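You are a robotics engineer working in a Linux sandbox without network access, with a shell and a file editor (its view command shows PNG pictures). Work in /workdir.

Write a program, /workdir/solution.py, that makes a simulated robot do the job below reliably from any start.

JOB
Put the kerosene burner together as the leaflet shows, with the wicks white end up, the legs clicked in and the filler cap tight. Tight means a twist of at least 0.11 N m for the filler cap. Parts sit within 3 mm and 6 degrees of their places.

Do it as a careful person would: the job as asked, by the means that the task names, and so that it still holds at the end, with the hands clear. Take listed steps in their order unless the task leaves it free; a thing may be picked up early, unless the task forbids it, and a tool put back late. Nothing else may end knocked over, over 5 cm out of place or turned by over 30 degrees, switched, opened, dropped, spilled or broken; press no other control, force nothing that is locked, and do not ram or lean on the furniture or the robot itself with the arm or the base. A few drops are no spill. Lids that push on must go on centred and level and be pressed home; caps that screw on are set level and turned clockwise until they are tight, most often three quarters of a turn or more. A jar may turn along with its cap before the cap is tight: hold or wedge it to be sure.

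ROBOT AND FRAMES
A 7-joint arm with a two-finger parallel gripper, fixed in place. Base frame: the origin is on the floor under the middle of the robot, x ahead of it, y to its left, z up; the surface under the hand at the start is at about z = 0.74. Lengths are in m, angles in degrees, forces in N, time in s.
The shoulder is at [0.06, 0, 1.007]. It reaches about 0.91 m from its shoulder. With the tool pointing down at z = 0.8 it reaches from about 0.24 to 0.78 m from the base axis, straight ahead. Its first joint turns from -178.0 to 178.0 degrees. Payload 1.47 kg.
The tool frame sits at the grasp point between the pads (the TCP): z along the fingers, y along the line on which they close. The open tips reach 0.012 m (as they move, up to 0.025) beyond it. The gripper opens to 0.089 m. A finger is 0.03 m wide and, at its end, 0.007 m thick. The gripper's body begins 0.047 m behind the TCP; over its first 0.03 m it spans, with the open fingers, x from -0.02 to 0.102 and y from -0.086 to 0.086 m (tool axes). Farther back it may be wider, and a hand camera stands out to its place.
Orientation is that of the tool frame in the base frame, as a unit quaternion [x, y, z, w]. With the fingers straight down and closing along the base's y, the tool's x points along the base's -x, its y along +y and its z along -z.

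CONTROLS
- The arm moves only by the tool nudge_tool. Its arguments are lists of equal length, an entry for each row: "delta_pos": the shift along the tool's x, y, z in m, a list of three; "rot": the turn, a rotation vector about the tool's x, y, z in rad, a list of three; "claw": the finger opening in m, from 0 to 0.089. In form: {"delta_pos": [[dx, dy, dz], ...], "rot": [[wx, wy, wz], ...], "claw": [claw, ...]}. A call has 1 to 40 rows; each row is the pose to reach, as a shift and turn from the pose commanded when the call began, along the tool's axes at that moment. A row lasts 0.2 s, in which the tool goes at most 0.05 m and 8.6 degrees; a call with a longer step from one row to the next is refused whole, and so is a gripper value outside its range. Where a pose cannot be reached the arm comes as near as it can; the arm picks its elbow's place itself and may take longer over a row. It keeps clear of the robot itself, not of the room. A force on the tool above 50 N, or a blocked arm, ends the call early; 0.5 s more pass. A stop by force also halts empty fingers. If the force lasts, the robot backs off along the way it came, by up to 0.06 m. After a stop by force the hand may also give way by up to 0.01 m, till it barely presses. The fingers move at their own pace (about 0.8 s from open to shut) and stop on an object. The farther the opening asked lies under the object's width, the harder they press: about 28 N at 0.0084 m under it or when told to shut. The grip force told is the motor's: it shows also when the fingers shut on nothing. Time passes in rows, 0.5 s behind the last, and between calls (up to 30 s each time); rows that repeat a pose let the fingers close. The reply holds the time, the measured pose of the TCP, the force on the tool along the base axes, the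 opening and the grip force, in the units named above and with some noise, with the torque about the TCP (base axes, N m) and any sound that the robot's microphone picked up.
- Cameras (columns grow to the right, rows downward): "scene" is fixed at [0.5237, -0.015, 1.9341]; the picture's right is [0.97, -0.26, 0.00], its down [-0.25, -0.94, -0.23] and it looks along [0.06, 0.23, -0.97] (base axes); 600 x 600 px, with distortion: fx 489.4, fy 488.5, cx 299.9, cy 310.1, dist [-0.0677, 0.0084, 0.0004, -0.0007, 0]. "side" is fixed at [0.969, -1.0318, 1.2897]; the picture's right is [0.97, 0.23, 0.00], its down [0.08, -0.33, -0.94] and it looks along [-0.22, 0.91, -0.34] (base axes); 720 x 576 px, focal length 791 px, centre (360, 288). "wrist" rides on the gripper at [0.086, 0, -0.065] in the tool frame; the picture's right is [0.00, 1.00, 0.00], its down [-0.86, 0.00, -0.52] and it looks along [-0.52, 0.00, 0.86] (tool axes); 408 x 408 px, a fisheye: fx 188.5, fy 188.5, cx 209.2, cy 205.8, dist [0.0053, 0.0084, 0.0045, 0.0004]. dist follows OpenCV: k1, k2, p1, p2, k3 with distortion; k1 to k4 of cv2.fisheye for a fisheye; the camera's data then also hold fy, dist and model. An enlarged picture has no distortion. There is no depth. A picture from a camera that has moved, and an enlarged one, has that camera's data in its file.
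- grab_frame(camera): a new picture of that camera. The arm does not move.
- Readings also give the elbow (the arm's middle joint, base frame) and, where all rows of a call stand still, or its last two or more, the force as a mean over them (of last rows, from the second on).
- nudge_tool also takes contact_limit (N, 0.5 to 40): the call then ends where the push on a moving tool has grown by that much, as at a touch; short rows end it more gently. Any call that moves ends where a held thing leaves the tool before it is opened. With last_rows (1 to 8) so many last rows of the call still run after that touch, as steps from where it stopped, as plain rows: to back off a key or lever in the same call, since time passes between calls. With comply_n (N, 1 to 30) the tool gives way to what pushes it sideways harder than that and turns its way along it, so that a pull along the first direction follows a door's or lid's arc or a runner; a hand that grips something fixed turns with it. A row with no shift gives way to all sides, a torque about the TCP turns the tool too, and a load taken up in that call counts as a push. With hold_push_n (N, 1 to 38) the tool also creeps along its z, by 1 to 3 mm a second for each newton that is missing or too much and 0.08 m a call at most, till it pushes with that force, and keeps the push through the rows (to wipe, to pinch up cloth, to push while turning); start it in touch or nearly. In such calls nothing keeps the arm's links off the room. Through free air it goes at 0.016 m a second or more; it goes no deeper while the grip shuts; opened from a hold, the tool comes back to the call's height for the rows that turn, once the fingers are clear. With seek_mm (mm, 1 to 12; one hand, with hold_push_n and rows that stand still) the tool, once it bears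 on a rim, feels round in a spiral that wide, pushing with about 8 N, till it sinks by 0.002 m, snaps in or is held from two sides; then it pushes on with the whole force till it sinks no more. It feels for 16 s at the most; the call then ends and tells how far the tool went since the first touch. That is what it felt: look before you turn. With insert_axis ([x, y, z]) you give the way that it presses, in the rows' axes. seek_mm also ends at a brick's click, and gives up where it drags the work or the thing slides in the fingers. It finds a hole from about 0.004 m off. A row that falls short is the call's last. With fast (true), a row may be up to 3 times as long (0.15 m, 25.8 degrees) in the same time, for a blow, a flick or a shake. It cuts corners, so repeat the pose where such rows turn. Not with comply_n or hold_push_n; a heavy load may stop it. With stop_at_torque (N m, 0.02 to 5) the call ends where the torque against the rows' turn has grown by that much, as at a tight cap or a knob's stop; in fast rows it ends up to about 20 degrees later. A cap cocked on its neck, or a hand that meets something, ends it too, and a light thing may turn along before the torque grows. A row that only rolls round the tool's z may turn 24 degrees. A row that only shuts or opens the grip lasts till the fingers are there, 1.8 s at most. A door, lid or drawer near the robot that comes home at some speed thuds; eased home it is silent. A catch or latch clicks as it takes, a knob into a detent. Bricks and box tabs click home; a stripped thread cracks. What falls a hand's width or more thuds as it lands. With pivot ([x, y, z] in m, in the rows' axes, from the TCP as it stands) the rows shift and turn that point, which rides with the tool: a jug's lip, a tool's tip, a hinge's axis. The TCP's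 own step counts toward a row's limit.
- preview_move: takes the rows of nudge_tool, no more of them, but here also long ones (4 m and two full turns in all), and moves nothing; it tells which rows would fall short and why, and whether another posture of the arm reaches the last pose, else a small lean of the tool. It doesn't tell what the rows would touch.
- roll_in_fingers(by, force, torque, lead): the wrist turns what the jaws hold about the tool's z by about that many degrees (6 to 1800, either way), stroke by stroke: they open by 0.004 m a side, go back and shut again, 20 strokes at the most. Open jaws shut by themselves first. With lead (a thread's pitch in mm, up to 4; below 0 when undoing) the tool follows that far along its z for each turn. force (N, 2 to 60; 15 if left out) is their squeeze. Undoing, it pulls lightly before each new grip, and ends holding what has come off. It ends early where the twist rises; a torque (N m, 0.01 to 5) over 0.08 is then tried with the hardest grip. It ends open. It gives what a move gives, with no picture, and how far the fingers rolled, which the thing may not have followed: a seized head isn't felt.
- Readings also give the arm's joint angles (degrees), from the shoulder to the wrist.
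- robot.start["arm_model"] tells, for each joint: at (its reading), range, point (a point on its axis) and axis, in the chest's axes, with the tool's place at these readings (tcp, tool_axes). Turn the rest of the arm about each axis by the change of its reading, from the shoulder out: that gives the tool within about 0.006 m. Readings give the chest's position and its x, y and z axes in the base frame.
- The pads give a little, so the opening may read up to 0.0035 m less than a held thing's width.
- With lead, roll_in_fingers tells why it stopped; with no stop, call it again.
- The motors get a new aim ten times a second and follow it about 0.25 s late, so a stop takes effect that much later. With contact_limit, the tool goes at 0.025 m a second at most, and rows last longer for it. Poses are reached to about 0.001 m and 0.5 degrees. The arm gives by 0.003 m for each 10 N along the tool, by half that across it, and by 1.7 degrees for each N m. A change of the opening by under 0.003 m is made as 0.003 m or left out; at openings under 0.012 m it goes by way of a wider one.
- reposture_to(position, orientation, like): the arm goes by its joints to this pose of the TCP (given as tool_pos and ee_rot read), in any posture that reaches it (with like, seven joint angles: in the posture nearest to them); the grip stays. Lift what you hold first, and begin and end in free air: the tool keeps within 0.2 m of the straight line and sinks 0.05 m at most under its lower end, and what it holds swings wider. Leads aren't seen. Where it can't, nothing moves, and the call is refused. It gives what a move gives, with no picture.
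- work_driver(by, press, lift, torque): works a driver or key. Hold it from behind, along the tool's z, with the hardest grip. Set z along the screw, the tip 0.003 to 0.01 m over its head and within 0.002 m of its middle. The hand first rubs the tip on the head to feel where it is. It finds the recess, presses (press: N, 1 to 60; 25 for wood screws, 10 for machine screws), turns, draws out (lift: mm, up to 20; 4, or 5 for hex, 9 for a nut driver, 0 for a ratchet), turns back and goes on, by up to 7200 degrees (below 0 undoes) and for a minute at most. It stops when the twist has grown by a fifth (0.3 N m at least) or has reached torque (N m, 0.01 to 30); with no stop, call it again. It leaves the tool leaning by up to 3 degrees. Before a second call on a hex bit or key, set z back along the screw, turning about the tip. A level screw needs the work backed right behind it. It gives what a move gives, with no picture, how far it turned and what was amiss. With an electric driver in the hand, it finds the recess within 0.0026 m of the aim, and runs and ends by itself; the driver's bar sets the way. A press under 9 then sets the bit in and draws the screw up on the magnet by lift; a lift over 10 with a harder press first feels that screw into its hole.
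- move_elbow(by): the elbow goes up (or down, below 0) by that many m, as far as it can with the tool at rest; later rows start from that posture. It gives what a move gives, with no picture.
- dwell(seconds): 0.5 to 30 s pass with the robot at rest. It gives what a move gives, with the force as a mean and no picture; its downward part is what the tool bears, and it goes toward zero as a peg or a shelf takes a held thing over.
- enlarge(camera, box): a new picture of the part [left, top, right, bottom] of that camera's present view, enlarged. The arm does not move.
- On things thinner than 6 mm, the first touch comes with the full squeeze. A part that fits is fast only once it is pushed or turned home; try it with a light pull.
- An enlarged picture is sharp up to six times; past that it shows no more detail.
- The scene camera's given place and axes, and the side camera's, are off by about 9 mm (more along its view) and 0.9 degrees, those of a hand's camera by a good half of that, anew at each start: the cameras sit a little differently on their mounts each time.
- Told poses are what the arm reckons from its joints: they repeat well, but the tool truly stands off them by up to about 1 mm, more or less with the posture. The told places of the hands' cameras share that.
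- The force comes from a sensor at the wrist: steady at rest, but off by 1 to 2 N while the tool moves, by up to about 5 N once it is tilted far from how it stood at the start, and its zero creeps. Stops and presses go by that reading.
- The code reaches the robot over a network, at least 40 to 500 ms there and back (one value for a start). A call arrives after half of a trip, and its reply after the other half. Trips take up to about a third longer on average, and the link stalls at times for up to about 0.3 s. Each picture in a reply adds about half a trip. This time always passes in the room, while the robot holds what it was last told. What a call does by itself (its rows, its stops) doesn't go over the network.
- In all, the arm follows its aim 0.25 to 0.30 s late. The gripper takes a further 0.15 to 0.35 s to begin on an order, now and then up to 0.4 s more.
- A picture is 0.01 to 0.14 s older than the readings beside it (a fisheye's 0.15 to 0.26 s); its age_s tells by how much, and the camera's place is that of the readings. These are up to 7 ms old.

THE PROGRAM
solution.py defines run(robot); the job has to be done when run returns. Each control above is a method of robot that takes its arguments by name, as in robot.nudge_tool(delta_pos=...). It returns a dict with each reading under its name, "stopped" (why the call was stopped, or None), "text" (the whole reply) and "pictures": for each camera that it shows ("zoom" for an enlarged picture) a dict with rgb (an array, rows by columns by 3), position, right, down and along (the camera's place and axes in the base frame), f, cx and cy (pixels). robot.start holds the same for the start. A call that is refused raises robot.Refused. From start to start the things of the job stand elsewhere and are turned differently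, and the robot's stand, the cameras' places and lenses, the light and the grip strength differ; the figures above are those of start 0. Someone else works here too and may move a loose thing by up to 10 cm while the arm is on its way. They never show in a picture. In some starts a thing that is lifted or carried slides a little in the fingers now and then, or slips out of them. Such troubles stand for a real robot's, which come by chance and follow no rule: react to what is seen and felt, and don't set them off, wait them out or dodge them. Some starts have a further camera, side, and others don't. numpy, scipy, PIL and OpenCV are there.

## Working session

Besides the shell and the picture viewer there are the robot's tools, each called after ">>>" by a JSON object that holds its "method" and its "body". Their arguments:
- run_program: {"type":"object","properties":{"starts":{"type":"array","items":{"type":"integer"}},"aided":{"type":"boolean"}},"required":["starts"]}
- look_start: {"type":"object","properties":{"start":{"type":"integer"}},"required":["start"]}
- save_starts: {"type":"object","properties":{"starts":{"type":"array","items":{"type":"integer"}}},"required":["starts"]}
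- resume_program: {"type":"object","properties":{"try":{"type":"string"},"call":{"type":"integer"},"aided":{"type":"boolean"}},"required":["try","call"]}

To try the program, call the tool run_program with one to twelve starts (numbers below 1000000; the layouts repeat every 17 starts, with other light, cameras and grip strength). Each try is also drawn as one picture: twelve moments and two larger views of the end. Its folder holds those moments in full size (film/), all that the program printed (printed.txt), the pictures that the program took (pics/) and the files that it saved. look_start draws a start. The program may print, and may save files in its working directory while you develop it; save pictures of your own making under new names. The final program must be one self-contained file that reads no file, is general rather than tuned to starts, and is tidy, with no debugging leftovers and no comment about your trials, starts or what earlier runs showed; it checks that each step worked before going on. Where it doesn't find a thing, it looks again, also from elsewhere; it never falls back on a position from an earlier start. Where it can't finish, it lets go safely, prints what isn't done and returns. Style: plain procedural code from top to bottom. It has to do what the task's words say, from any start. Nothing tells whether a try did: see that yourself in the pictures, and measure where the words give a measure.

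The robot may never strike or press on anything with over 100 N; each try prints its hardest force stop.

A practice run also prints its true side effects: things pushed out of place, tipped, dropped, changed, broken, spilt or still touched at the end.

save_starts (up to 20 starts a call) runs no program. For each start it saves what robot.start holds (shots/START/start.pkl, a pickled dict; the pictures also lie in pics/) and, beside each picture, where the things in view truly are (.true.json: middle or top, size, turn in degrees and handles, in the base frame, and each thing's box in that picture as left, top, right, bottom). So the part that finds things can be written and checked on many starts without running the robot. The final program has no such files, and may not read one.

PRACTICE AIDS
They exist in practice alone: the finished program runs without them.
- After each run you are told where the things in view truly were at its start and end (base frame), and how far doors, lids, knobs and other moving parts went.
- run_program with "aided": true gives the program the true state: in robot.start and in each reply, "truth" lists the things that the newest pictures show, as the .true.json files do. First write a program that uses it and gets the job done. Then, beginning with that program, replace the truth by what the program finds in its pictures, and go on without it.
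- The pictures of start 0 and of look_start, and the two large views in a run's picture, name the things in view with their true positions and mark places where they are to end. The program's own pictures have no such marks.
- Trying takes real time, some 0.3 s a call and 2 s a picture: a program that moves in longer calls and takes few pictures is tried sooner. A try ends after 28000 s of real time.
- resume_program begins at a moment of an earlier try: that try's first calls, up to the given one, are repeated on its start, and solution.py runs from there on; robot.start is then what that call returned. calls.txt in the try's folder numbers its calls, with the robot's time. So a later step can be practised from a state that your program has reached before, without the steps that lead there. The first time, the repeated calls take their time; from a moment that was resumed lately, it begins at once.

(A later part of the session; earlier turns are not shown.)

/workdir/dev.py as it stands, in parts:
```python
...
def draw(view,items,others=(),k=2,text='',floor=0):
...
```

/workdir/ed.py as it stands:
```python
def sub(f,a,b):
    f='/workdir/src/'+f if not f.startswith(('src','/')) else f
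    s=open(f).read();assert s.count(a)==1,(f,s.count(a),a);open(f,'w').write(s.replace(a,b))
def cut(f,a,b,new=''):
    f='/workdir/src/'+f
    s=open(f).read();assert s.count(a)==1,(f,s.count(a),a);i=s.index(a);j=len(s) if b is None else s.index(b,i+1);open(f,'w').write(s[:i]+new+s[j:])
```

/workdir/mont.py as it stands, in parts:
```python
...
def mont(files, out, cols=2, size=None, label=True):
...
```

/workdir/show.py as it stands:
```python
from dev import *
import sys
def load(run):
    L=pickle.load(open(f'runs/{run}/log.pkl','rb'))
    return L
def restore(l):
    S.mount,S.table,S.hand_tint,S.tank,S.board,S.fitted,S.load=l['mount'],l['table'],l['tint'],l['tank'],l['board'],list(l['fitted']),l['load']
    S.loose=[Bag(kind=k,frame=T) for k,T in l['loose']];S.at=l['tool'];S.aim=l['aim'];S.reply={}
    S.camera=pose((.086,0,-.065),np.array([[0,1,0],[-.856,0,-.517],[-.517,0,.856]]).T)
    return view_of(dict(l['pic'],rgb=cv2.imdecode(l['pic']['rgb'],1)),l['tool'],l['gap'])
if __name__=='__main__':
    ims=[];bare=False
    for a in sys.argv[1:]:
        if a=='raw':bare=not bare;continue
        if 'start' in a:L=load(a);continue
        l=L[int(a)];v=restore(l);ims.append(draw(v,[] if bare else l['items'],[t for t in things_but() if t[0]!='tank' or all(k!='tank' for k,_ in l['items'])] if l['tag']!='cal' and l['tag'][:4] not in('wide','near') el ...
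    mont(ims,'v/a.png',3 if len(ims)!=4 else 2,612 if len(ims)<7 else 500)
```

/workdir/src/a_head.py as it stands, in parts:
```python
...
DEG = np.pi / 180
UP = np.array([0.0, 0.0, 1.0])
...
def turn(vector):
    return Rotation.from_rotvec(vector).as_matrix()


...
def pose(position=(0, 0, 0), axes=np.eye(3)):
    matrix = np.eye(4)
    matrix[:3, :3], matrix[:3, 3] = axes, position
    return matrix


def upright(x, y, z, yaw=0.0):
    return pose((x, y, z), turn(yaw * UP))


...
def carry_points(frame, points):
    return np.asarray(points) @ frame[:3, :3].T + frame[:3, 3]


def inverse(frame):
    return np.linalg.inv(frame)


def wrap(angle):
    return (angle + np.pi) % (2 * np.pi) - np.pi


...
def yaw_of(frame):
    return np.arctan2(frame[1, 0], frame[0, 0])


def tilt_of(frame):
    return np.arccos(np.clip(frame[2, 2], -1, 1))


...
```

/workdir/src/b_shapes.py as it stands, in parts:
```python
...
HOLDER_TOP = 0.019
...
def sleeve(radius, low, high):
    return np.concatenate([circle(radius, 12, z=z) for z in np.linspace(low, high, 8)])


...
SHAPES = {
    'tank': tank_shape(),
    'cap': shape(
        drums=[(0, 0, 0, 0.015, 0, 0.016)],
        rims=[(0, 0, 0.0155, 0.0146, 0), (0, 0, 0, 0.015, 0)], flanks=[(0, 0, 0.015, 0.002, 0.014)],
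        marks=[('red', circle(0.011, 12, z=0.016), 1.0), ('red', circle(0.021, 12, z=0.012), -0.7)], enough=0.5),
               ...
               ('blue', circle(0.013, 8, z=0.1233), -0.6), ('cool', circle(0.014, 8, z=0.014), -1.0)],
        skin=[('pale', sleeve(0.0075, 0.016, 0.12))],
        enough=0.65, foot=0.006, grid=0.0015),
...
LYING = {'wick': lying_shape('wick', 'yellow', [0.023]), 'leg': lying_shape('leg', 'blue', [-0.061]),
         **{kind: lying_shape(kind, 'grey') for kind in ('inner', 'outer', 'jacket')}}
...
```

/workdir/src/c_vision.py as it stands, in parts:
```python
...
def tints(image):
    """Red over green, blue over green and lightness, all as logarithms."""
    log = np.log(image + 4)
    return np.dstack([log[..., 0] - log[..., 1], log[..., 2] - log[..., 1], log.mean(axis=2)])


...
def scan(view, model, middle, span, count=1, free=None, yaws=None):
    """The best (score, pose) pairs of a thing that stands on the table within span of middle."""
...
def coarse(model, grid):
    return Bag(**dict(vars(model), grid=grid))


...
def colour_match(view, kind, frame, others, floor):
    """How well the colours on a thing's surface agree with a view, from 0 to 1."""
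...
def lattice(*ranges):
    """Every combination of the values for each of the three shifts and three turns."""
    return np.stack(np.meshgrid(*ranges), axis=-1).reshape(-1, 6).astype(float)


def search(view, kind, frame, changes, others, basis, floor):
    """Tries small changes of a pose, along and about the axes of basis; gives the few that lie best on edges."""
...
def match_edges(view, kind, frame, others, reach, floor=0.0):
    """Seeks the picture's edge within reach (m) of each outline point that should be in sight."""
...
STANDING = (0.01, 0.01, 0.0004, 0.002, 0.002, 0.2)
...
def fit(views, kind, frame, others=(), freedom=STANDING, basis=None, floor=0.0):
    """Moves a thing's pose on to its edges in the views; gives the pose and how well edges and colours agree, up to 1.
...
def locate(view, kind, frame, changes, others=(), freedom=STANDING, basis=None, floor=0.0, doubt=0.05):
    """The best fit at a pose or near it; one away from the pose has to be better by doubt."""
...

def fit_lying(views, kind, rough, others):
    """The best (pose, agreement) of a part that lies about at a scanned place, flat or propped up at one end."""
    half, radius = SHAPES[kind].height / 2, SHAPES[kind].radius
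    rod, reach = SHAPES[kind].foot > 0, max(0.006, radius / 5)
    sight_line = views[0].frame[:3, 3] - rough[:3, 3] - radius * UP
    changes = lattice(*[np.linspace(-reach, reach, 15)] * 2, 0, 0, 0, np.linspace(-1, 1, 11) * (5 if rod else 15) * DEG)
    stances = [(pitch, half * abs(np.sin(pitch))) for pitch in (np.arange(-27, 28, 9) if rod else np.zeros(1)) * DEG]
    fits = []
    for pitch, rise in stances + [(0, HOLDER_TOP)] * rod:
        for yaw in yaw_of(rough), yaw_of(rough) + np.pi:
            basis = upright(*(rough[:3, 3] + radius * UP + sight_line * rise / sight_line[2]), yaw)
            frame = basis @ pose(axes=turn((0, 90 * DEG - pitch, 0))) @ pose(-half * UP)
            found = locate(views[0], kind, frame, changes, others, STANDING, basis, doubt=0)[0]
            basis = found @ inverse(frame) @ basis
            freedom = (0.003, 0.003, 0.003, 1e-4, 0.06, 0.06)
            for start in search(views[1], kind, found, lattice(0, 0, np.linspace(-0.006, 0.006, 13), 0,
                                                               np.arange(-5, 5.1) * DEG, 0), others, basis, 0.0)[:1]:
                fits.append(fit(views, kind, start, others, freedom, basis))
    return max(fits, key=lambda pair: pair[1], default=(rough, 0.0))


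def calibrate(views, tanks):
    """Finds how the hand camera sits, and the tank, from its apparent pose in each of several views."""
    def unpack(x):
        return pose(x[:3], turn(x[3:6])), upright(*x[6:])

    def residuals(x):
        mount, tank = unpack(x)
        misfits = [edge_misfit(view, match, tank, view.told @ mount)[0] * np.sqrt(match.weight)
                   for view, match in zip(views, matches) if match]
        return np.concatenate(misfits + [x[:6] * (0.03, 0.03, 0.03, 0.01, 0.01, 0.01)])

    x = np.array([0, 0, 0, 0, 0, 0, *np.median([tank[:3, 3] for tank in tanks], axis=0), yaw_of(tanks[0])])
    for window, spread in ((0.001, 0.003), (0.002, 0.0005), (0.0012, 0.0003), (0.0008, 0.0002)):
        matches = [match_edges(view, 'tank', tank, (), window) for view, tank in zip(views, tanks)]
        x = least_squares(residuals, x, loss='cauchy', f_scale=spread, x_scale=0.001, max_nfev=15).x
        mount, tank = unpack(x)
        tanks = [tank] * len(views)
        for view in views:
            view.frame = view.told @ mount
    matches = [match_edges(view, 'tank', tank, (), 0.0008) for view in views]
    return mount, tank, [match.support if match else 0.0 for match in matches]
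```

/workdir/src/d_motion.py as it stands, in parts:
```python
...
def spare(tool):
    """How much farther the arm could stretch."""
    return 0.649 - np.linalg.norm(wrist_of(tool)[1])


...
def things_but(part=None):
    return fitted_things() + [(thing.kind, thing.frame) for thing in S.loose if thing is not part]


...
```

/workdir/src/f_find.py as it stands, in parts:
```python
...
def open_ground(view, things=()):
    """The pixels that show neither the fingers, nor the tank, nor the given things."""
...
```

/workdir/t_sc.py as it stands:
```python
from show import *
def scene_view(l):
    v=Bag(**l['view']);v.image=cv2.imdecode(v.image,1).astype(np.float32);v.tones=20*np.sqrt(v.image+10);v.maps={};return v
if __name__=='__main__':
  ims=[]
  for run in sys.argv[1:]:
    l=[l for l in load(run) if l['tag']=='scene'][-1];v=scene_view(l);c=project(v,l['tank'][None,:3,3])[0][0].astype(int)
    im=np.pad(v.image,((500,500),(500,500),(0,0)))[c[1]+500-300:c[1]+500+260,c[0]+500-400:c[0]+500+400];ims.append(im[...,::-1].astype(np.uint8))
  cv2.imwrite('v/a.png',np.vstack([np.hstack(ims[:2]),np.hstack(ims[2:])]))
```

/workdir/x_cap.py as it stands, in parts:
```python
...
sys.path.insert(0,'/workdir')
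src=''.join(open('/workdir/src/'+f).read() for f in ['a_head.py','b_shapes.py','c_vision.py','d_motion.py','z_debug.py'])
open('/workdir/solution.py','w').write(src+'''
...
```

```bash
cd /workdir && for s in 1 3 4 8; do echo == $s; grep -vE "find |survey|cal |scene|wide |near |mount|lying1" runs/015_start$s/log.txt | sed 's/np.float64//g; s/  */ /g' | awk '/lying\?/{if($5<0.72)next} {print}' | cut -c1-210; done
```

```text
== 1
[86] gripped inner 0.0517 22.60 lean 0
[104] TOPPLED inner [([0.259, 0.548, 0.766], 90)]
[104] lying? inner 0.87 [0.26, 0.553]
[127] #13 lying2 inner 0.55 89.48
[127] rising 2.14 [-55, (-9, (0.29)), (-137, (0.261))]
[142] gripped inner 0.0517 22.40 lean 55
[142] joints [ 85. 27.5 -10.8 119.4 122.5 8.8 -99.7]
[159] set down [ 0.494 0.535 -0.898] [ 73. 29. -16.6 121.2 102.6 49.1 40. ]
[168] RESULT inner [([0.259, 0.55, 0.775], 0)]
[189] gripped leg 0.0143 22.80 lean 0
[204] TOPPLED leg [([0.445, 0.068, 0.747], 90)]
[204] lying? leg 1.01 [0.449, 0.073]
[221] #19 lying2 leg 0.57 91.25
[221] rising 1.58 [-45, (11, (0.461)), (31, (0.036))]
[235] gripped leg 0.0143 22.90 lean 45
[235] joints [ -29.8 4.5 35.5 157.9 159.8 27.8 -174.4]
[249] set down [-0.481 -0.055 -0.293] [ 0.8 60. 33.7 58.8 -38.4 113.4 -9.6]
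[258] RESULT leg []
[286] gripped outer 0.0051 22.00 lean 0
[306] TOPPLED outer [([0.365, 0.598, 0.778], 0)]
[306] lying? outer 0.72 [-0.127, 0.685]
[306] lying? outer 0.67 [-0.112, 0.697]
[306] lying? outer 0.65 [-0.142, 0.673]
[306] MISHAP the outer flame tube was not found
[343] gripped jacket 0.0048 21.80 lean 0
[362] TOPPLED jacket [([0.134, 0.659, 0.801], 90)]
[362] lying? jacket 0.88 [0.134, 0.664]
[389] #29 lying2 jacket 0.69 89.61
[389] rising 0.36 [-45, (7, (0.272)), (72, (0.032))]
[400] gripped jacket 0.0048 21.50 lean 45
[400] joints [ 60.8 33.6 29.9 131.9 12.9 -26.6 -28.5]
[415] set down [-0.1 -0.1 -1.9] [ 90.2 58.8 20.1 55.5 -51.6 99.7 -45.5]
[424] RESULT jacket [([0.135, 0.662, 0.788], 0)]
[453] gripped wick 0.0119 23.10 lean 0
[470] TOPPLED wick [([0.105, 0.43, 0.746], 90)]
[470] lying? wick 1.21 [0.107, 0.436]
[494] #35 lying2 wick 0.65 86.72
[494] rising 2.94 [70, (-4, (0.199)), (-4, (0.445))]
[509] gripped wick 0.0105 23.30 lean 70
[509] joints [ 35.1 39.9 53.4 113.7 -33.2 63.4 27.2]
[522] set down [ 0.1 0. 18.1] [117.8 60.8 -34.7 163.2 15.1 -94.8 41.5]
[529] STOPPED stopped in row 1: the held thing left the tool; the commanded pose is now the measured one
[529] MISHAP the wick slipped out of the fingers
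[552] gripped leg 0.015 22.80 lean 0
[568] TOPPLED leg [([0.672, 0.123, 0.759], 90)]
[568] lying? leg 0.75 [0.653, 0.004]
[584] #41 lying2 leg 0.05 61.31
[584] lying? leg 0.68 [0.629, 0.091]
[584] lying? leg 0.66 [0.611, 0.037]
[584] MISHAP the burner leg was not found
== 3
[92] gripped inner 0.0517 28.00 lean 0
[111] TOPPLED inner [([0.296, 0.537, 0.766], 90)]
[111] lying? inner 1.07 [0.301, 0.541]
[137] #13 lying2 inner 0.61 89.81
[137] rising 0.40 [-40, (-42, (0.266)), (60, (0.031))]
[150] gripped inner 0.0517 27.80 lean 40
[150] joints [ 60.4 29.3 18.2 122. -101.9 44.2 137.7]
[166] set down [-0.156 0.016 -0.621] [ 69.4 60.9 19.8 55.9 -44. 97.8 -36.2]
[176] RESULT inner [([0.296, 0.537, 0.775], 0)]
[200] gripped leg 0.0147 28.00 lean 0
[216] TOPPLED leg [([0.639, 0.095, 0.748], 90)]
[216] lying? leg 1.13 [0.64, 0.094]
[238] #19 lying2 leg 0.60 90.24
[238] rising 6.83 [90, (141, (0.133)), (0, (0.292))]
[253] gripped leg 0.0147 28.10 lean 90
[253] joints [ -38.9 63.4 65.2 93.5 -63. 66.2 -107. ]
[271] set down [ 0.1 -0.2 14. ] [-43.8 84.1 48.1 124.3 -25.6 -84.9 -52.5]
[289] sought [ 5.1 4.1 -0.6] time_s: 289.0
tool_pos: [0.6453, 0.0258, 0.8051]
ee_rot: [0.703, 0.014, 0.711, -0.015]
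wrist_force: [-3.5, 1.9, 7.5]
mean force: [-1.67, 0.02, 7.79]
torque: [0.03, 0.08, 0.02]
finger_gap: 0.0147
finger_force: 27.5
joint angles: [-41.1, 85.4, 45.9, 120.7, -26.5, -85.3, -50.1]
elbow: [0.3069, -0.1651,
[300] RESULT leg []
[330] moved outer 0.06
[345] gripped outer 0.0053 26.70 lean 0
[364] TOPPLED outer [([0.499, 0.42, 0.778], 0)]
[364] lying? outer 0.72 [0.952, -0.326]
[382] #28 lying2 outer 0.10 88.70
[382] lying? outer 0.67 [0.97, -0.317]
[382] lying? outer 0.64 [0.112, 0.622]
[382] MISHAP the outer flame tube was not found
[414] gripped jacket 0.0048 26.90 lean 0
[435] TOPPLED jacket [([0.475, 0.536, 0.788], 0)]
[435] lying? jacket 0.80 [1.129, -0.179]
[456] #34 lying2 jacket 0.00 0.00
[456] lying? jacket 0.77 [1.033, -0.269]
[472] #36 lying2 jacket 0.00 0.00
[472] lying? jacket 0.76 [1.147, -0.167]
[484] #38 lying2 jacket 0.15 92.75
[484] MISHAP the burner jacket was not found
[518] gripped wick 0.012 28.40 lean 0
[535] TOPPLED wick [([0.309, 0.429, 0.746], 90)]
[535] lying? wick 1.25 [0.31, 0.43]
[559] #44 lying2 wick 0.66 85.63
[559] rising 3.11 [-55, (155, (0.081)), (79, (0.193))]
[580] gripped wick 0.0105 28.10 lean 55
[580] joints [ 22.5 57.9 46.5 80.1 -23.8 84.6 -142.7]
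[595] set down [-0.027 0.236 1.377] [ 37.5 44.9 47.7 108.2 -66. 99.2 -19.2]
[605] RESULT wick []
[628] gripped leg 0.0147 27.80 lean 0
[644] TOPPLED leg [([0.713, 0.1, 0.748], 90)]
[644] lying? leg 1.06 [0.712, 0.097]
[665] #50 lying2 leg 0.65 90.13
[665] rising 2.19 [85, (-50, (0.035)), (0, (0.301))]
[678] gripped leg 0.0145 28.00 lean 85
[678] joints [-13. 63.6 35.8 59.9 -30. 68.2 61.8]
[694] set down [ 0.1 -0.1 12. ] [ 57.3 86.5 -60.8 132.2 17.6 -79.2 66.7]
[700] STOPPED stopped in row 1: it sank and bears again, or is held from two sides; the commanded pose is now the measured one
[700] sought [1.4 3.4 0.7] time_s: 699.6
tool_pos: [0.6403, 0.0251, 0.8387]
ee_rot: [0.733, 0.016, 0.68, -0.015]
wrist_force: [-1.2, 0.3, 1.6]
mean force: [-2.24, 0.26, 6.97]
torque: [-0.05, 0.13, -0.03]
finger_gap: 0.0145
finger_force: 27.6
joint angles: [56.8, 87.1, -58.7, 130.7, 19.7, -79.0, 65.1]
elbow: [0.259, 0.2212, 0.
[711] RESULT leg [([0.662, 0.026, 0.816], 180)]
== 4
[86] gripped inner 0.0515 27.60 lean 0
[105] TOPPLED inner [([0.085, 0.565, 0.766], 90)]
[105] lying? inner 0.86 [0.08, 0.566]
[128] #13 lying2 inner 0.65 89.43
[128] rising 6.68 [80, (-25, (0.063)), (-4, (0.288))]
[141] gripped inner 0.0515 28.20 lean 80
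[141] joints [ 71.1 53.5 29.2 72.9 -30.8 78.1 44.4]
[156] set down [-0.2 0.5 1.6] [ 82.1 31.7 13.3 135.6 -175.3 67.3 171.9]
[166] RESULT inner []
[187] gripped leg 0.0144 28.10 lean 0
[198] HEARD ['heard: thud']
[203] TOPPLED leg []
[203] lying? leg 0.64 [0.482, 0.116]
[203] lying? leg 0.61 [0.503, 0.098]
[203] lying? leg 0.59 [0.527, 0.083]
[203] MISHAP the burner leg was not found
[233] gripped outer 0.0061 28.00 lean 15
[243] HEARD ['heard: thud']
[243] STOPPED stopped in row 20: the held thing left the tool; the commanded pose is now the measured one
[243] MISHAP the outer flame tube slipped out of the fingers
[273] gripped jacket 0.0048 26.60 lean 0
[293] TOPPLED jacket []
[293] lying? jacket 0.83 [0.518, 0.866]
[319] #26 lying2 jacket 0.08 85.09
[319] lying? jacket 0.80 [0.488, 0.551]
[330] #28 lying2 jacket 0.31 95.70
[330] lying? jacket 0.72 [0.47, 0.554]
[330] MISHAP the burner jacket was not found
[360] gripped wick 0.012 28.10 lean 0
[376] TOPPLED wick []
[376] lying? wick 0.75 [0.542, 0.017]
[386] #34 lying2 wick 0.11 102.33
[386] lying? wick 0.75 [0.551, 0.044]
[397] #36 lying2 wick 0.17 76.21
[397] lying? wick 0.74 [0.149, 0.539]
[420] #38 lying2 wick 0.20 95.97
[420] MISHAP the wick was not found
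[446] gripped leg 0.0147 28.10 lean 0
[461] TOPPLED leg []
[461] lying? leg 1.00 [0.509, 0.164]
[481] #44 lying2 leg 0.73 89.86
[481] rising 0.60 [65, (-32, (0.131)), (2, (0.489))]
[495] gripped leg 0.0152 27.80 lean 65
[495] joints [ 0.6 38.1 15.6 97.3 2. 67.7 26.7]
[510] set down [-0.33 -1.089 -0.298] [ 65.4 -89.6 -120.7 173.6 -175.1 40.2 63.8]
[519] RESULT leg []
== 8
[99] gripped inner 0.0517 27.30 lean 0
[122] TOPPLED inner [([0.217, 0.393, 0.766], 90)]
[122] lying? inner 0.90 [0.215, 0.393]
[148] #13 lying2 inner 0.67 90.13
[148] rising 0.01 [45, (10, (0.08)), (-1, (0.452))]
[162] gripped inner 0.0512 27.70 lean 45
[162] joints [-80. -57.1 138.5 79.7 20.5 99.4 -24.7]
[171] HEARD ['heard: thud']
[171] STOPPED stopped in row 16: the held thing left the tool; the commanded pose is now the measured one
[171] MISHAP the inner flame tube slipped out of the fingers
[172] HEARD ['heard: thud, thud, thud']
[201] gripped leg 0.0148 27.60 lean 0
[219] TOPPLED leg [([0.609, -0.023, 0.761], 104)]
[219] lying? leg 1.21 [0.62, -0.011]
[246] #19 lying2 leg 0.63 105.90
[246] rising 1.13 [75, (43, (0.045)), (-1, (0.371))]
[262] gripped leg 0.0148 27.90 lean 75
[262] joints [ 3.6 55.4 6.3 65.4 -22.5 86.2 -28.1]
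[279] set down [ 0.1 -0.5 14. ] [ 26.7 47.1 -33.6 151.5 3. -85.9 25.6]
[296] sought [-4.1 2.6 11.1] time_s: 296.4
tool_pos: [0.5473, -0.0574, 0.8541]
ee_rot: [0.787, -0.064, 0.612, 0.05]
wrist_force: [-2.1, 1.0, 8.4]
mean force: [-1.19, 1.61, 7.94]
torque: [-0.2, -0.09, -0.28]
finger_gap: 0.0148
finger_force: 27.9
joint angles: [26.4, 47.1, -30.7, 152.0, 6.9, -86.3, 24.3]
elbow: [0.292, 0.0851, 1.
[308] RESULT leg [([0.515, -0.036, 0.759], 102)]
[342] gripped outer 0.0052 26.80 lean 0
[364] TOPPLED outer [([0.483, 0.354, 0.788], 90)]
[364] lying? outer 0.85 [0.485, 0.358]
[390] #25 lying2 outer 0.67 89.93
[390] rising 0.93 [55, (24, (0.026)), (1, (0.34))]
[403] gripped outer 0.0052 26.50 lean 55
[403] joints [ 46.3 63.1 19. 53.3 -35.5 100. -1.1]
[419] set down [-0.627 0.004 0.914] [ 53.7 28.5 -11.1 146.8 -5.4 -50.2 7.1]
[430] RESULT outer [([0.482, 0.351, 0.778], 180)]
[466] gripped jacket 0.0048 26.60 lean 0
[489] TOPPLED jacket [([0.238, 0.669, 0.788], 0)]
[489] lying? jacket 0.69 [0.971, -0.315]
[489] lying? jacket 0.67 [0.986, -0.297]
[489] lying? jacket 0.67 [0.959, -0.33]
[489] MISHAP the burner jacket was not found
[528] gripped wick 0.012 27.80 lean 0
[544] HEARD ['heard: thud, thud, thud']
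[547] TOPPLED wick [([-0.49, 0.96, 0.006], 90)]
[547] lying? wick 0.79 [0.326, 0.352]
[580] #35 lying2 wick 0.16 102.62
[580] lying? wick 0.77 [0.362, 0.325]
[610] #37 lying2 wick 0.13 93.77
[610] lying? wick 0.76 [0.344, 0.346]
[641] #39 lying2 wick 0.01 73.06
[641] MISHAP the wick was not found
[661] moved leg 0.08
[676] gripped leg 0.0148 27.90 lean 0
[689] HEARD ['heard: thud']
[694] TOPPLED leg [([0.515, -0.036, 0.759], 102), ([0.45, -0.21, 0.008], 90)]
[694] lying? leg 1.17 [0.521, -0.035]
[716] #46 lying2 leg 0.82 102.62
[716] rising 0.13 [-40, (-16, (0.436)), (35, (0.034))]
[725] MISHAP the arm did not get where it was sent
```

```bash
cd /workdir && cat > t_lie2.py <<'EOF'
from t_sc import *
for run in sys.argv[1:]:
    L=load(run)
    for i,l in enumerate(L):
        if not l['tag'].startswith('lying2'):continue
        k,F=l['items'][0];v1=restore(L[i-1]);v2=restore(l);h=SHAPES[k].height/2
        c=carry_points(F,h*UP);T=[t for t in l['truth'] if KIND.get(t['name'])==k and 20<t['tilt']<160 and np.linalg.norm(t['centre']-c)<.1]
        rough=scan(v1,coarse(LYING[k],0.0015),c if not T else T[0]['centre'],0.04,1,open_ground(v1))[0][1]
        t0=time.time();F,s=fit_lying([v1,v2],k,rough,things_but());c=carry_points(F,h*UP)
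        if not T:print(run,i,k,'none %.2f'%s);continue
        t=T[0];print(run,i,k,'%.2f'%s,'rough',((rough[:2,3]-t['centre'][:2])*1e3).round(),'%.0f'%(wrap(2*(yaw_of(rough)-np.arctan2(F[1,2],F[0,2])))/2/DEG),'err',((c-t['centre'])*1e3).round(1),'tilt %.1f'%(tilt_of(F)/DEG),t['tilt'],'%.1fs'%(time.time()-t0))
EOF
python3 - <<'EOF'
from ed import *
sub('b_shapes.py',"skin=[('pale', sleeve(0.0075, 0.016, 0.12))],","skin=[('pale', sleeve(0.0075, 0.016, 0.12)), ('white', sleeve(0.005, 0.002, 0.01))],")
cut('c_vision.py',"    stances = [(pitch, half","def calibrate(",'''    stances = [(0, 0)] + [(0, HOLDER_TOP), *((pitch, half * np.sin(abs(pitch))) for pitch in PITCHES)] * rod
    best, bar = (rough, 0.0), 0.0
    for pitch, rise in stances:
        for yaw in yaw_of(rough), yaw_of(rough) + np.pi:
            basis = upright(*(rough[:3, 3] + radius * UP + sight_line * rise / sight_line[2]), yaw)
            frame = basis @ pose(axes=turn((0, 90 * DEG - pitch, 0))) @ pose(-half * UP)
            found = locate(views[0], kind, frame, changes, others, STANDING, basis, doubt=0)[0]
            basis, freedom = found @ inverse(frame) @ basis, STANDING
            if rise:
                lifts = lattice(0, 0, np.arange(-6, 6.1) / 1000, 0, np.arange(-5, 5.1) * DEG, 0)
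                found, freedom = [*search(views[1], kind, found, lifts, others, basis, 0.0), found][0], PROPPED
            found, support = fit(views, kind, found, others, freedom, basis)
            if support - 0.08 * (rise > 0) > bar:
                best, bar = (found, support), support - 0.08 * (rise > 0)
    return best


''')
sub('c_vision.py',"def fit_lying(",'''PITCHES = np.radians([-36, -27, -18, -9, 9, 18, 27, 36])
PROPPED = (0.003, 0.003, 0.003, 1e-4, 0.06, 0.06)


def fit_lying(''')
EOF
python3 t_lie2.py 015_start1 015_start3 015_start4 015_start8
```

```text
015_start1 13 inner 0.52 rough [3. 1.] -6 err [ 0.6  1.8 -1.6] tilt 90.0 90 0.3s
015_start1 19 leg 0.59 rough [3. 3.] -2 err [-1.2  1.4  0.9] tilt 90.0 90 2.8s
015_start1 29 jacket 0.69 rough [14.  3.] 1 err [ 0.8  1.6 -0. ] tilt 90.0 90 0.3s
015_start1 35 wick 0.53 rough [2. 5.] -1 err [1.  1.5 0.5] tilt 90.0 90 2.3s
015_start1 41 leg none 0.03
015_start3 13 inner 0.59 rough [ 6. -3.] -2 err [ 1.7 -1.1 -1.7] tilt 90.0 90 0.3s
015_start3 19 leg 0.54 rough [ 5. -3.] -0 err [ 0.4 -0.7 -0.3] tilt 90.0 90 2.7s
015_start3 28 outer none 0.21
015_start3 34 jacket none 0.00
015_start3 36 jacket none 0.00
015_start3 38 jacket none 0.00
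015_start3 44 wick 0.63 rough [3. 2.] 2 err [ 1.2 -0.7  0.3] tilt 90.0 90 2.2s
015_start3 50 leg 0.62 rough [ 5. -5.] 1 err [ 0.7 -0.4  0.2] tilt 90.0 90 2.7s
015_start4 13 inner 0.63 rough [4. 1.] -2 err [-0.6  1.3 -1.9] tilt 90.0 90 0.3s
015_start4 26 jacket none 0.08
015_start4 28 jacket none 0.24
015_start4 34 wick none 0.13
015_start4 36 wick none 0.04
015_start4 38 wick none 0.19
015_start4 44 leg none 0.70
015_start8 13 inner 0.57 rough [3. 0.] -1 err [ 1.2 -1.2 -2. ] tilt 90.0 90 0.5s
015_start8 19 leg 0.51 rough [ 2. -6.] 3 err [ 1.  -2.2 -3.9] tilt 98.1 104 4.0s
015_start8 25 outer 0.66 rough [12. 11.] 13 err [ 0.6 -0.6 -1.1] tilt 90.0 90 0.4s
015_start8 35 wick none 0.15
015_start8 37 wick none 0.13
015_start8 39 wick none 0.00
015_start8 46 leg 0.67 rough [6. 2.] 6 err [-0.5 -0.8  1.5] tilt 103.9 102 3.8s
```

View /workdir/runs/015_start4/film.png

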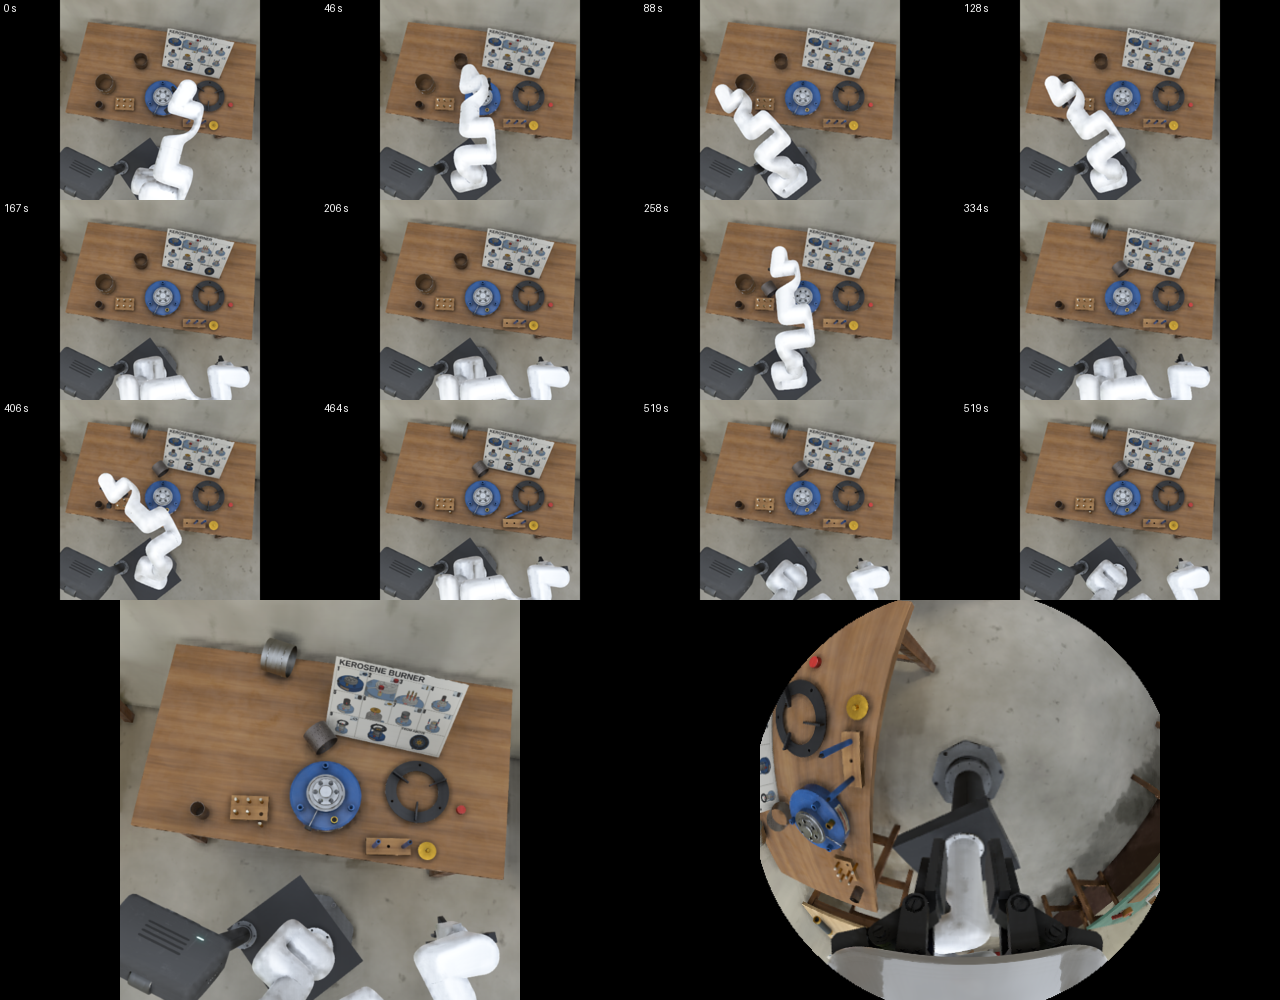

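```bash
cd /workdir && cat > t_lie3.py <<'EOF'
from t_sc import *
ims=[]
for run,i in zip(sys.argv[1::2],map(int,sys.argv[2::2])):
    L=load(run);l=L[i];k,F=l['items'][0];v1=restore(L[i-1]);v2=restore(l);h=SHAPES[k].height/2;c=carry_points(F,h*UP)
    rough=scan(v1,coarse(LYING[k],0.0015),c,0.04,1,open_ground(v1))[0][1]
    F2,s=fit_lying([v1,v2],k,rough,things_but())
    for v in (v1,v2):
        ims.append(draw(v,[(k,F),(k,F2)],k=1.5,text='%.2f %.2f'%(colour_match(v,k,F,[],0),colour_match(v,k,F2,[],0))))
        print([np.round(match_edges(v,k,f,[],.0008).support,2) for f in (F,F2)],(v.frame[:3,3]-c).round(3))
mont(ims,'v/a.png',2,612)
EOF
python3 t_lie3.py 015_start8 19 015_start8 46
```

```text
[np.float64(0.52), np.float64(0.52)] [-0.044  0.078  0.235]
[np.float64(0.74), np.float64(0.74)] [ 0.062 -0.066  0.236]
[np.float64(0.86), np.float64(0.57)] [-0.022 -0.078  0.239]
[np.float64(0.78), np.float64(0.78)] [0.028 0.084 0.238]
```

View /workdir/v/a.png

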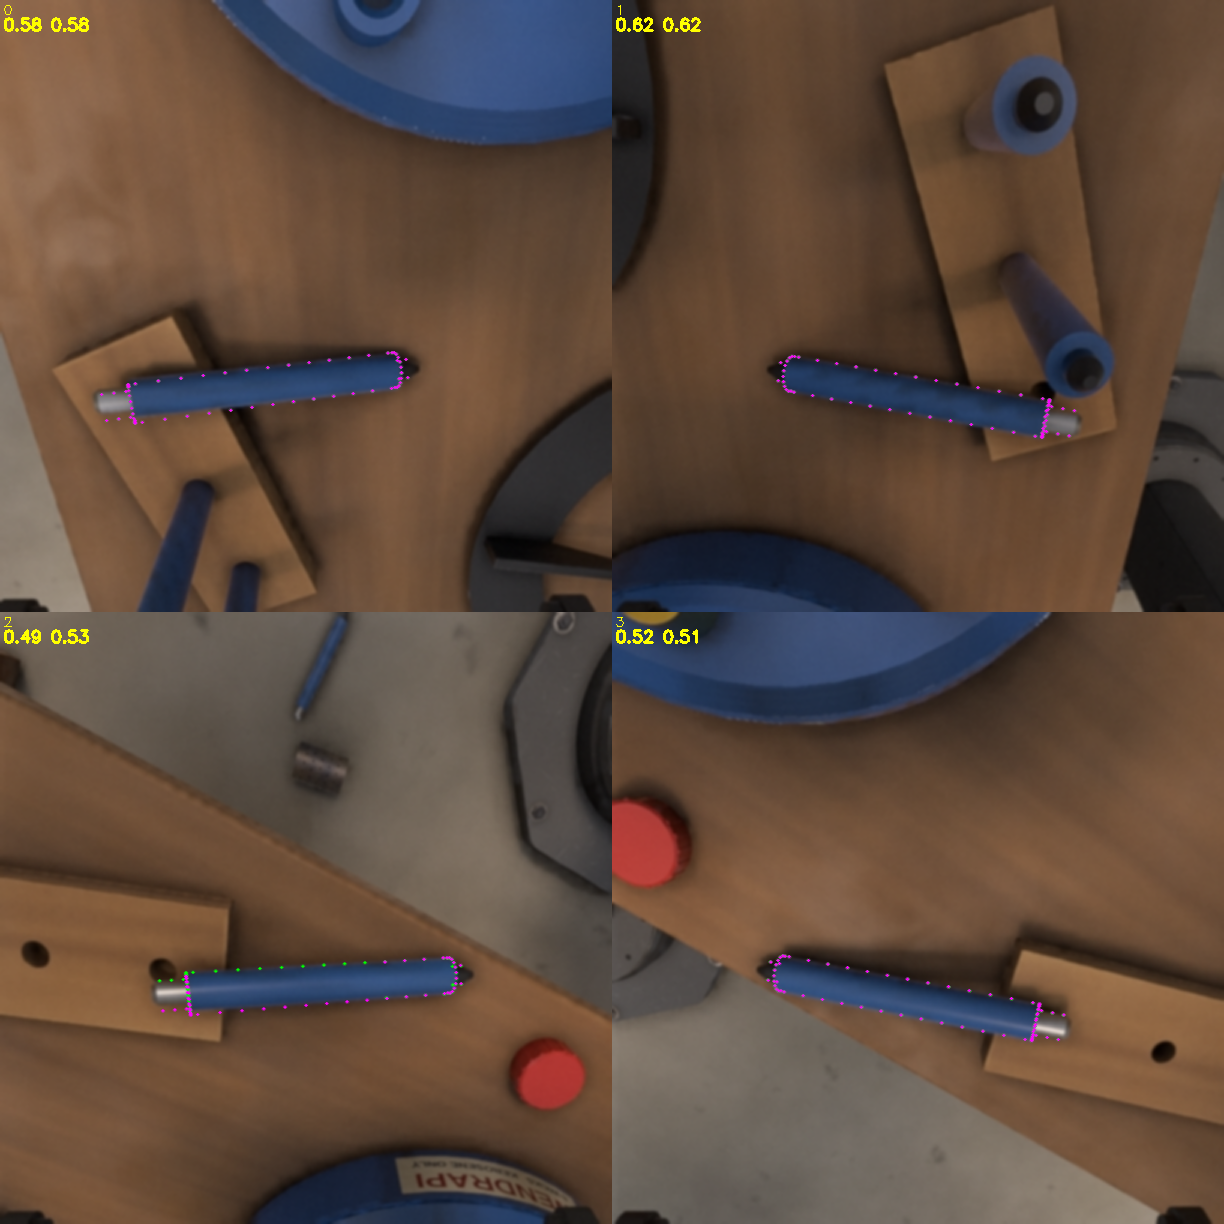

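```bash
cd /workdir && python3 - <<'EOF'
from ed import *
sub('c_vision.py',"    best, bar = (rough, 0.0), 0.0\n","""    best, bar = (rough, 0.0), 0.0
    for view in views if rod else ():
        view.tones = tints(view.image) * np.float32((80, 80, 10))  # colour alone tells a rod from its shadow
""")
EOF
python3 t_lie2.py 015_start1 015_start3 015_start4 015_start8 | grep -E "leg|wick"; python3 - <<'EOF'
from t_sc import *
# the arm's joints in normal work: elbow drift and extremes
import glob
for f in sorted(glob.glob('runs/014*/log.pkl')):
    L=pickle.load(open(f,'rb'));q=np.array([l['q'] for l in L if 'q' in l]);sp=[spare(l['tool']) for l in L if 'q' in l]
    print(f[5:17],q.min(0).round(),q.max(0).round(),'spare max %.2f'%max(sp))
EOF
```

```text
015_start1 19 leg 0.42 rough [3. 3.] -3 err [-1.   0.8  1. ] tilt 90.0 90 3.5s
015_start1 35 wick 0.48 rough [2. 5.] -2 err [0.9 1.5 0.5] tilt 90.0 90 3.9s
015_start1 41 leg none 0.09
015_start3 19 leg 0.47 rough [ 5. -3.] -0 err [ 0.1 -0.7  0.1] tilt 90.0 90 3.8s
015_start3 44 wick 0.53 rough [3. 2.] 2 err [ 1.5 -1.1  0.3] tilt 90.0 90 3.5s
015_start3 50 leg 0.52 rough [ 5. -5.] 1 err [ 0.1 -0.1  0.5] tilt 90.0 90 4.2s
015_start4 34 wick none 0.07
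015_start4 36 wick none 0.03
015_start4 38 wick none 0.13
015_start4 44 leg none 0.57
015_start8 19 leg 0.63 rough [ 2. -6.] 6 err [ 0.7 -0.   0.8] tilt 104.6 104 4.5s
015_start8 35 wick none 0.00
015_start8 37 wick none 0.00
015_start8 39 wick none 0.00
015_start8 46 leg 0.66 rough [6. 2.] 7 err [-0.6 -1.2  0.5] tilt 102.3 102 3.7s
014_start47/ [ -14.   -5.  -19.   41.  -21.   18. -105.] [ 62.  65.  18. 136.  26.  95. 132.] spare max 0.29
014_start50/ [ -27.  -17.  -27.   42.  -20.   16. -109.] [ 63.  69.  13. 149.  22.  86. 133.] spare max 0.35
014_start51/ [ -12.    6.  -19.   39.  -22.   19. -105.] [ 68.  62.  20. 121.  27.  97. 132.] spare max 0.22
014_start52/ [  -9.   -8.  -23.   41.  -15.   15. -114.] [ 82.  57.  21. 143.  19.  89. 134.] spare max 0.32
014_start54/ [  10.  -90.  -22.   56.  -23.   19. -105.] [ 78.  54.  18. 168.  26. 101. 132.] spare max 0.46
014_start55/ [   3.  -15.  -18.   39.  -15.   15. -114.] [ 92.  56.  27. 146.  18.  89. 135.] spare max 0.33
014_start56/ [ -14.  -16.  -16.   42.  -22.   17. -108.] [ 62.  58.  26. 148.  22.  87. 134.] spare max 0.34
014_start58/ [  -0.   -8.  -24.   42.  -17.   15. -112.] [ 92.  53.  21. 140.  19.  89. 135.] spare max 0.31
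014_start59/ [ -15.  -16.  -19.   40.  -16.   15. -114.] [ 61.  57.  17. 149.  18.  88. 135.] spare max 0.35
014_start61/ [ -60.  -13.  -23.   40.  -44.    5. -107.] [ 25.  63.  16. 148.  31.  98. 134.] spare max 0.35
014_start62/ [ -20.  -31.  -23.   42.  -16.   15. -113.] [ 59.  60.  15. 160.  19.  93. 134.] spare max 0.41
014_start64/ [ -21.   -6.  -20.   40.  -25.   12. -105.] [ 64.  66.  30. 142.  26.  96. 132.] spare max 0.32
```

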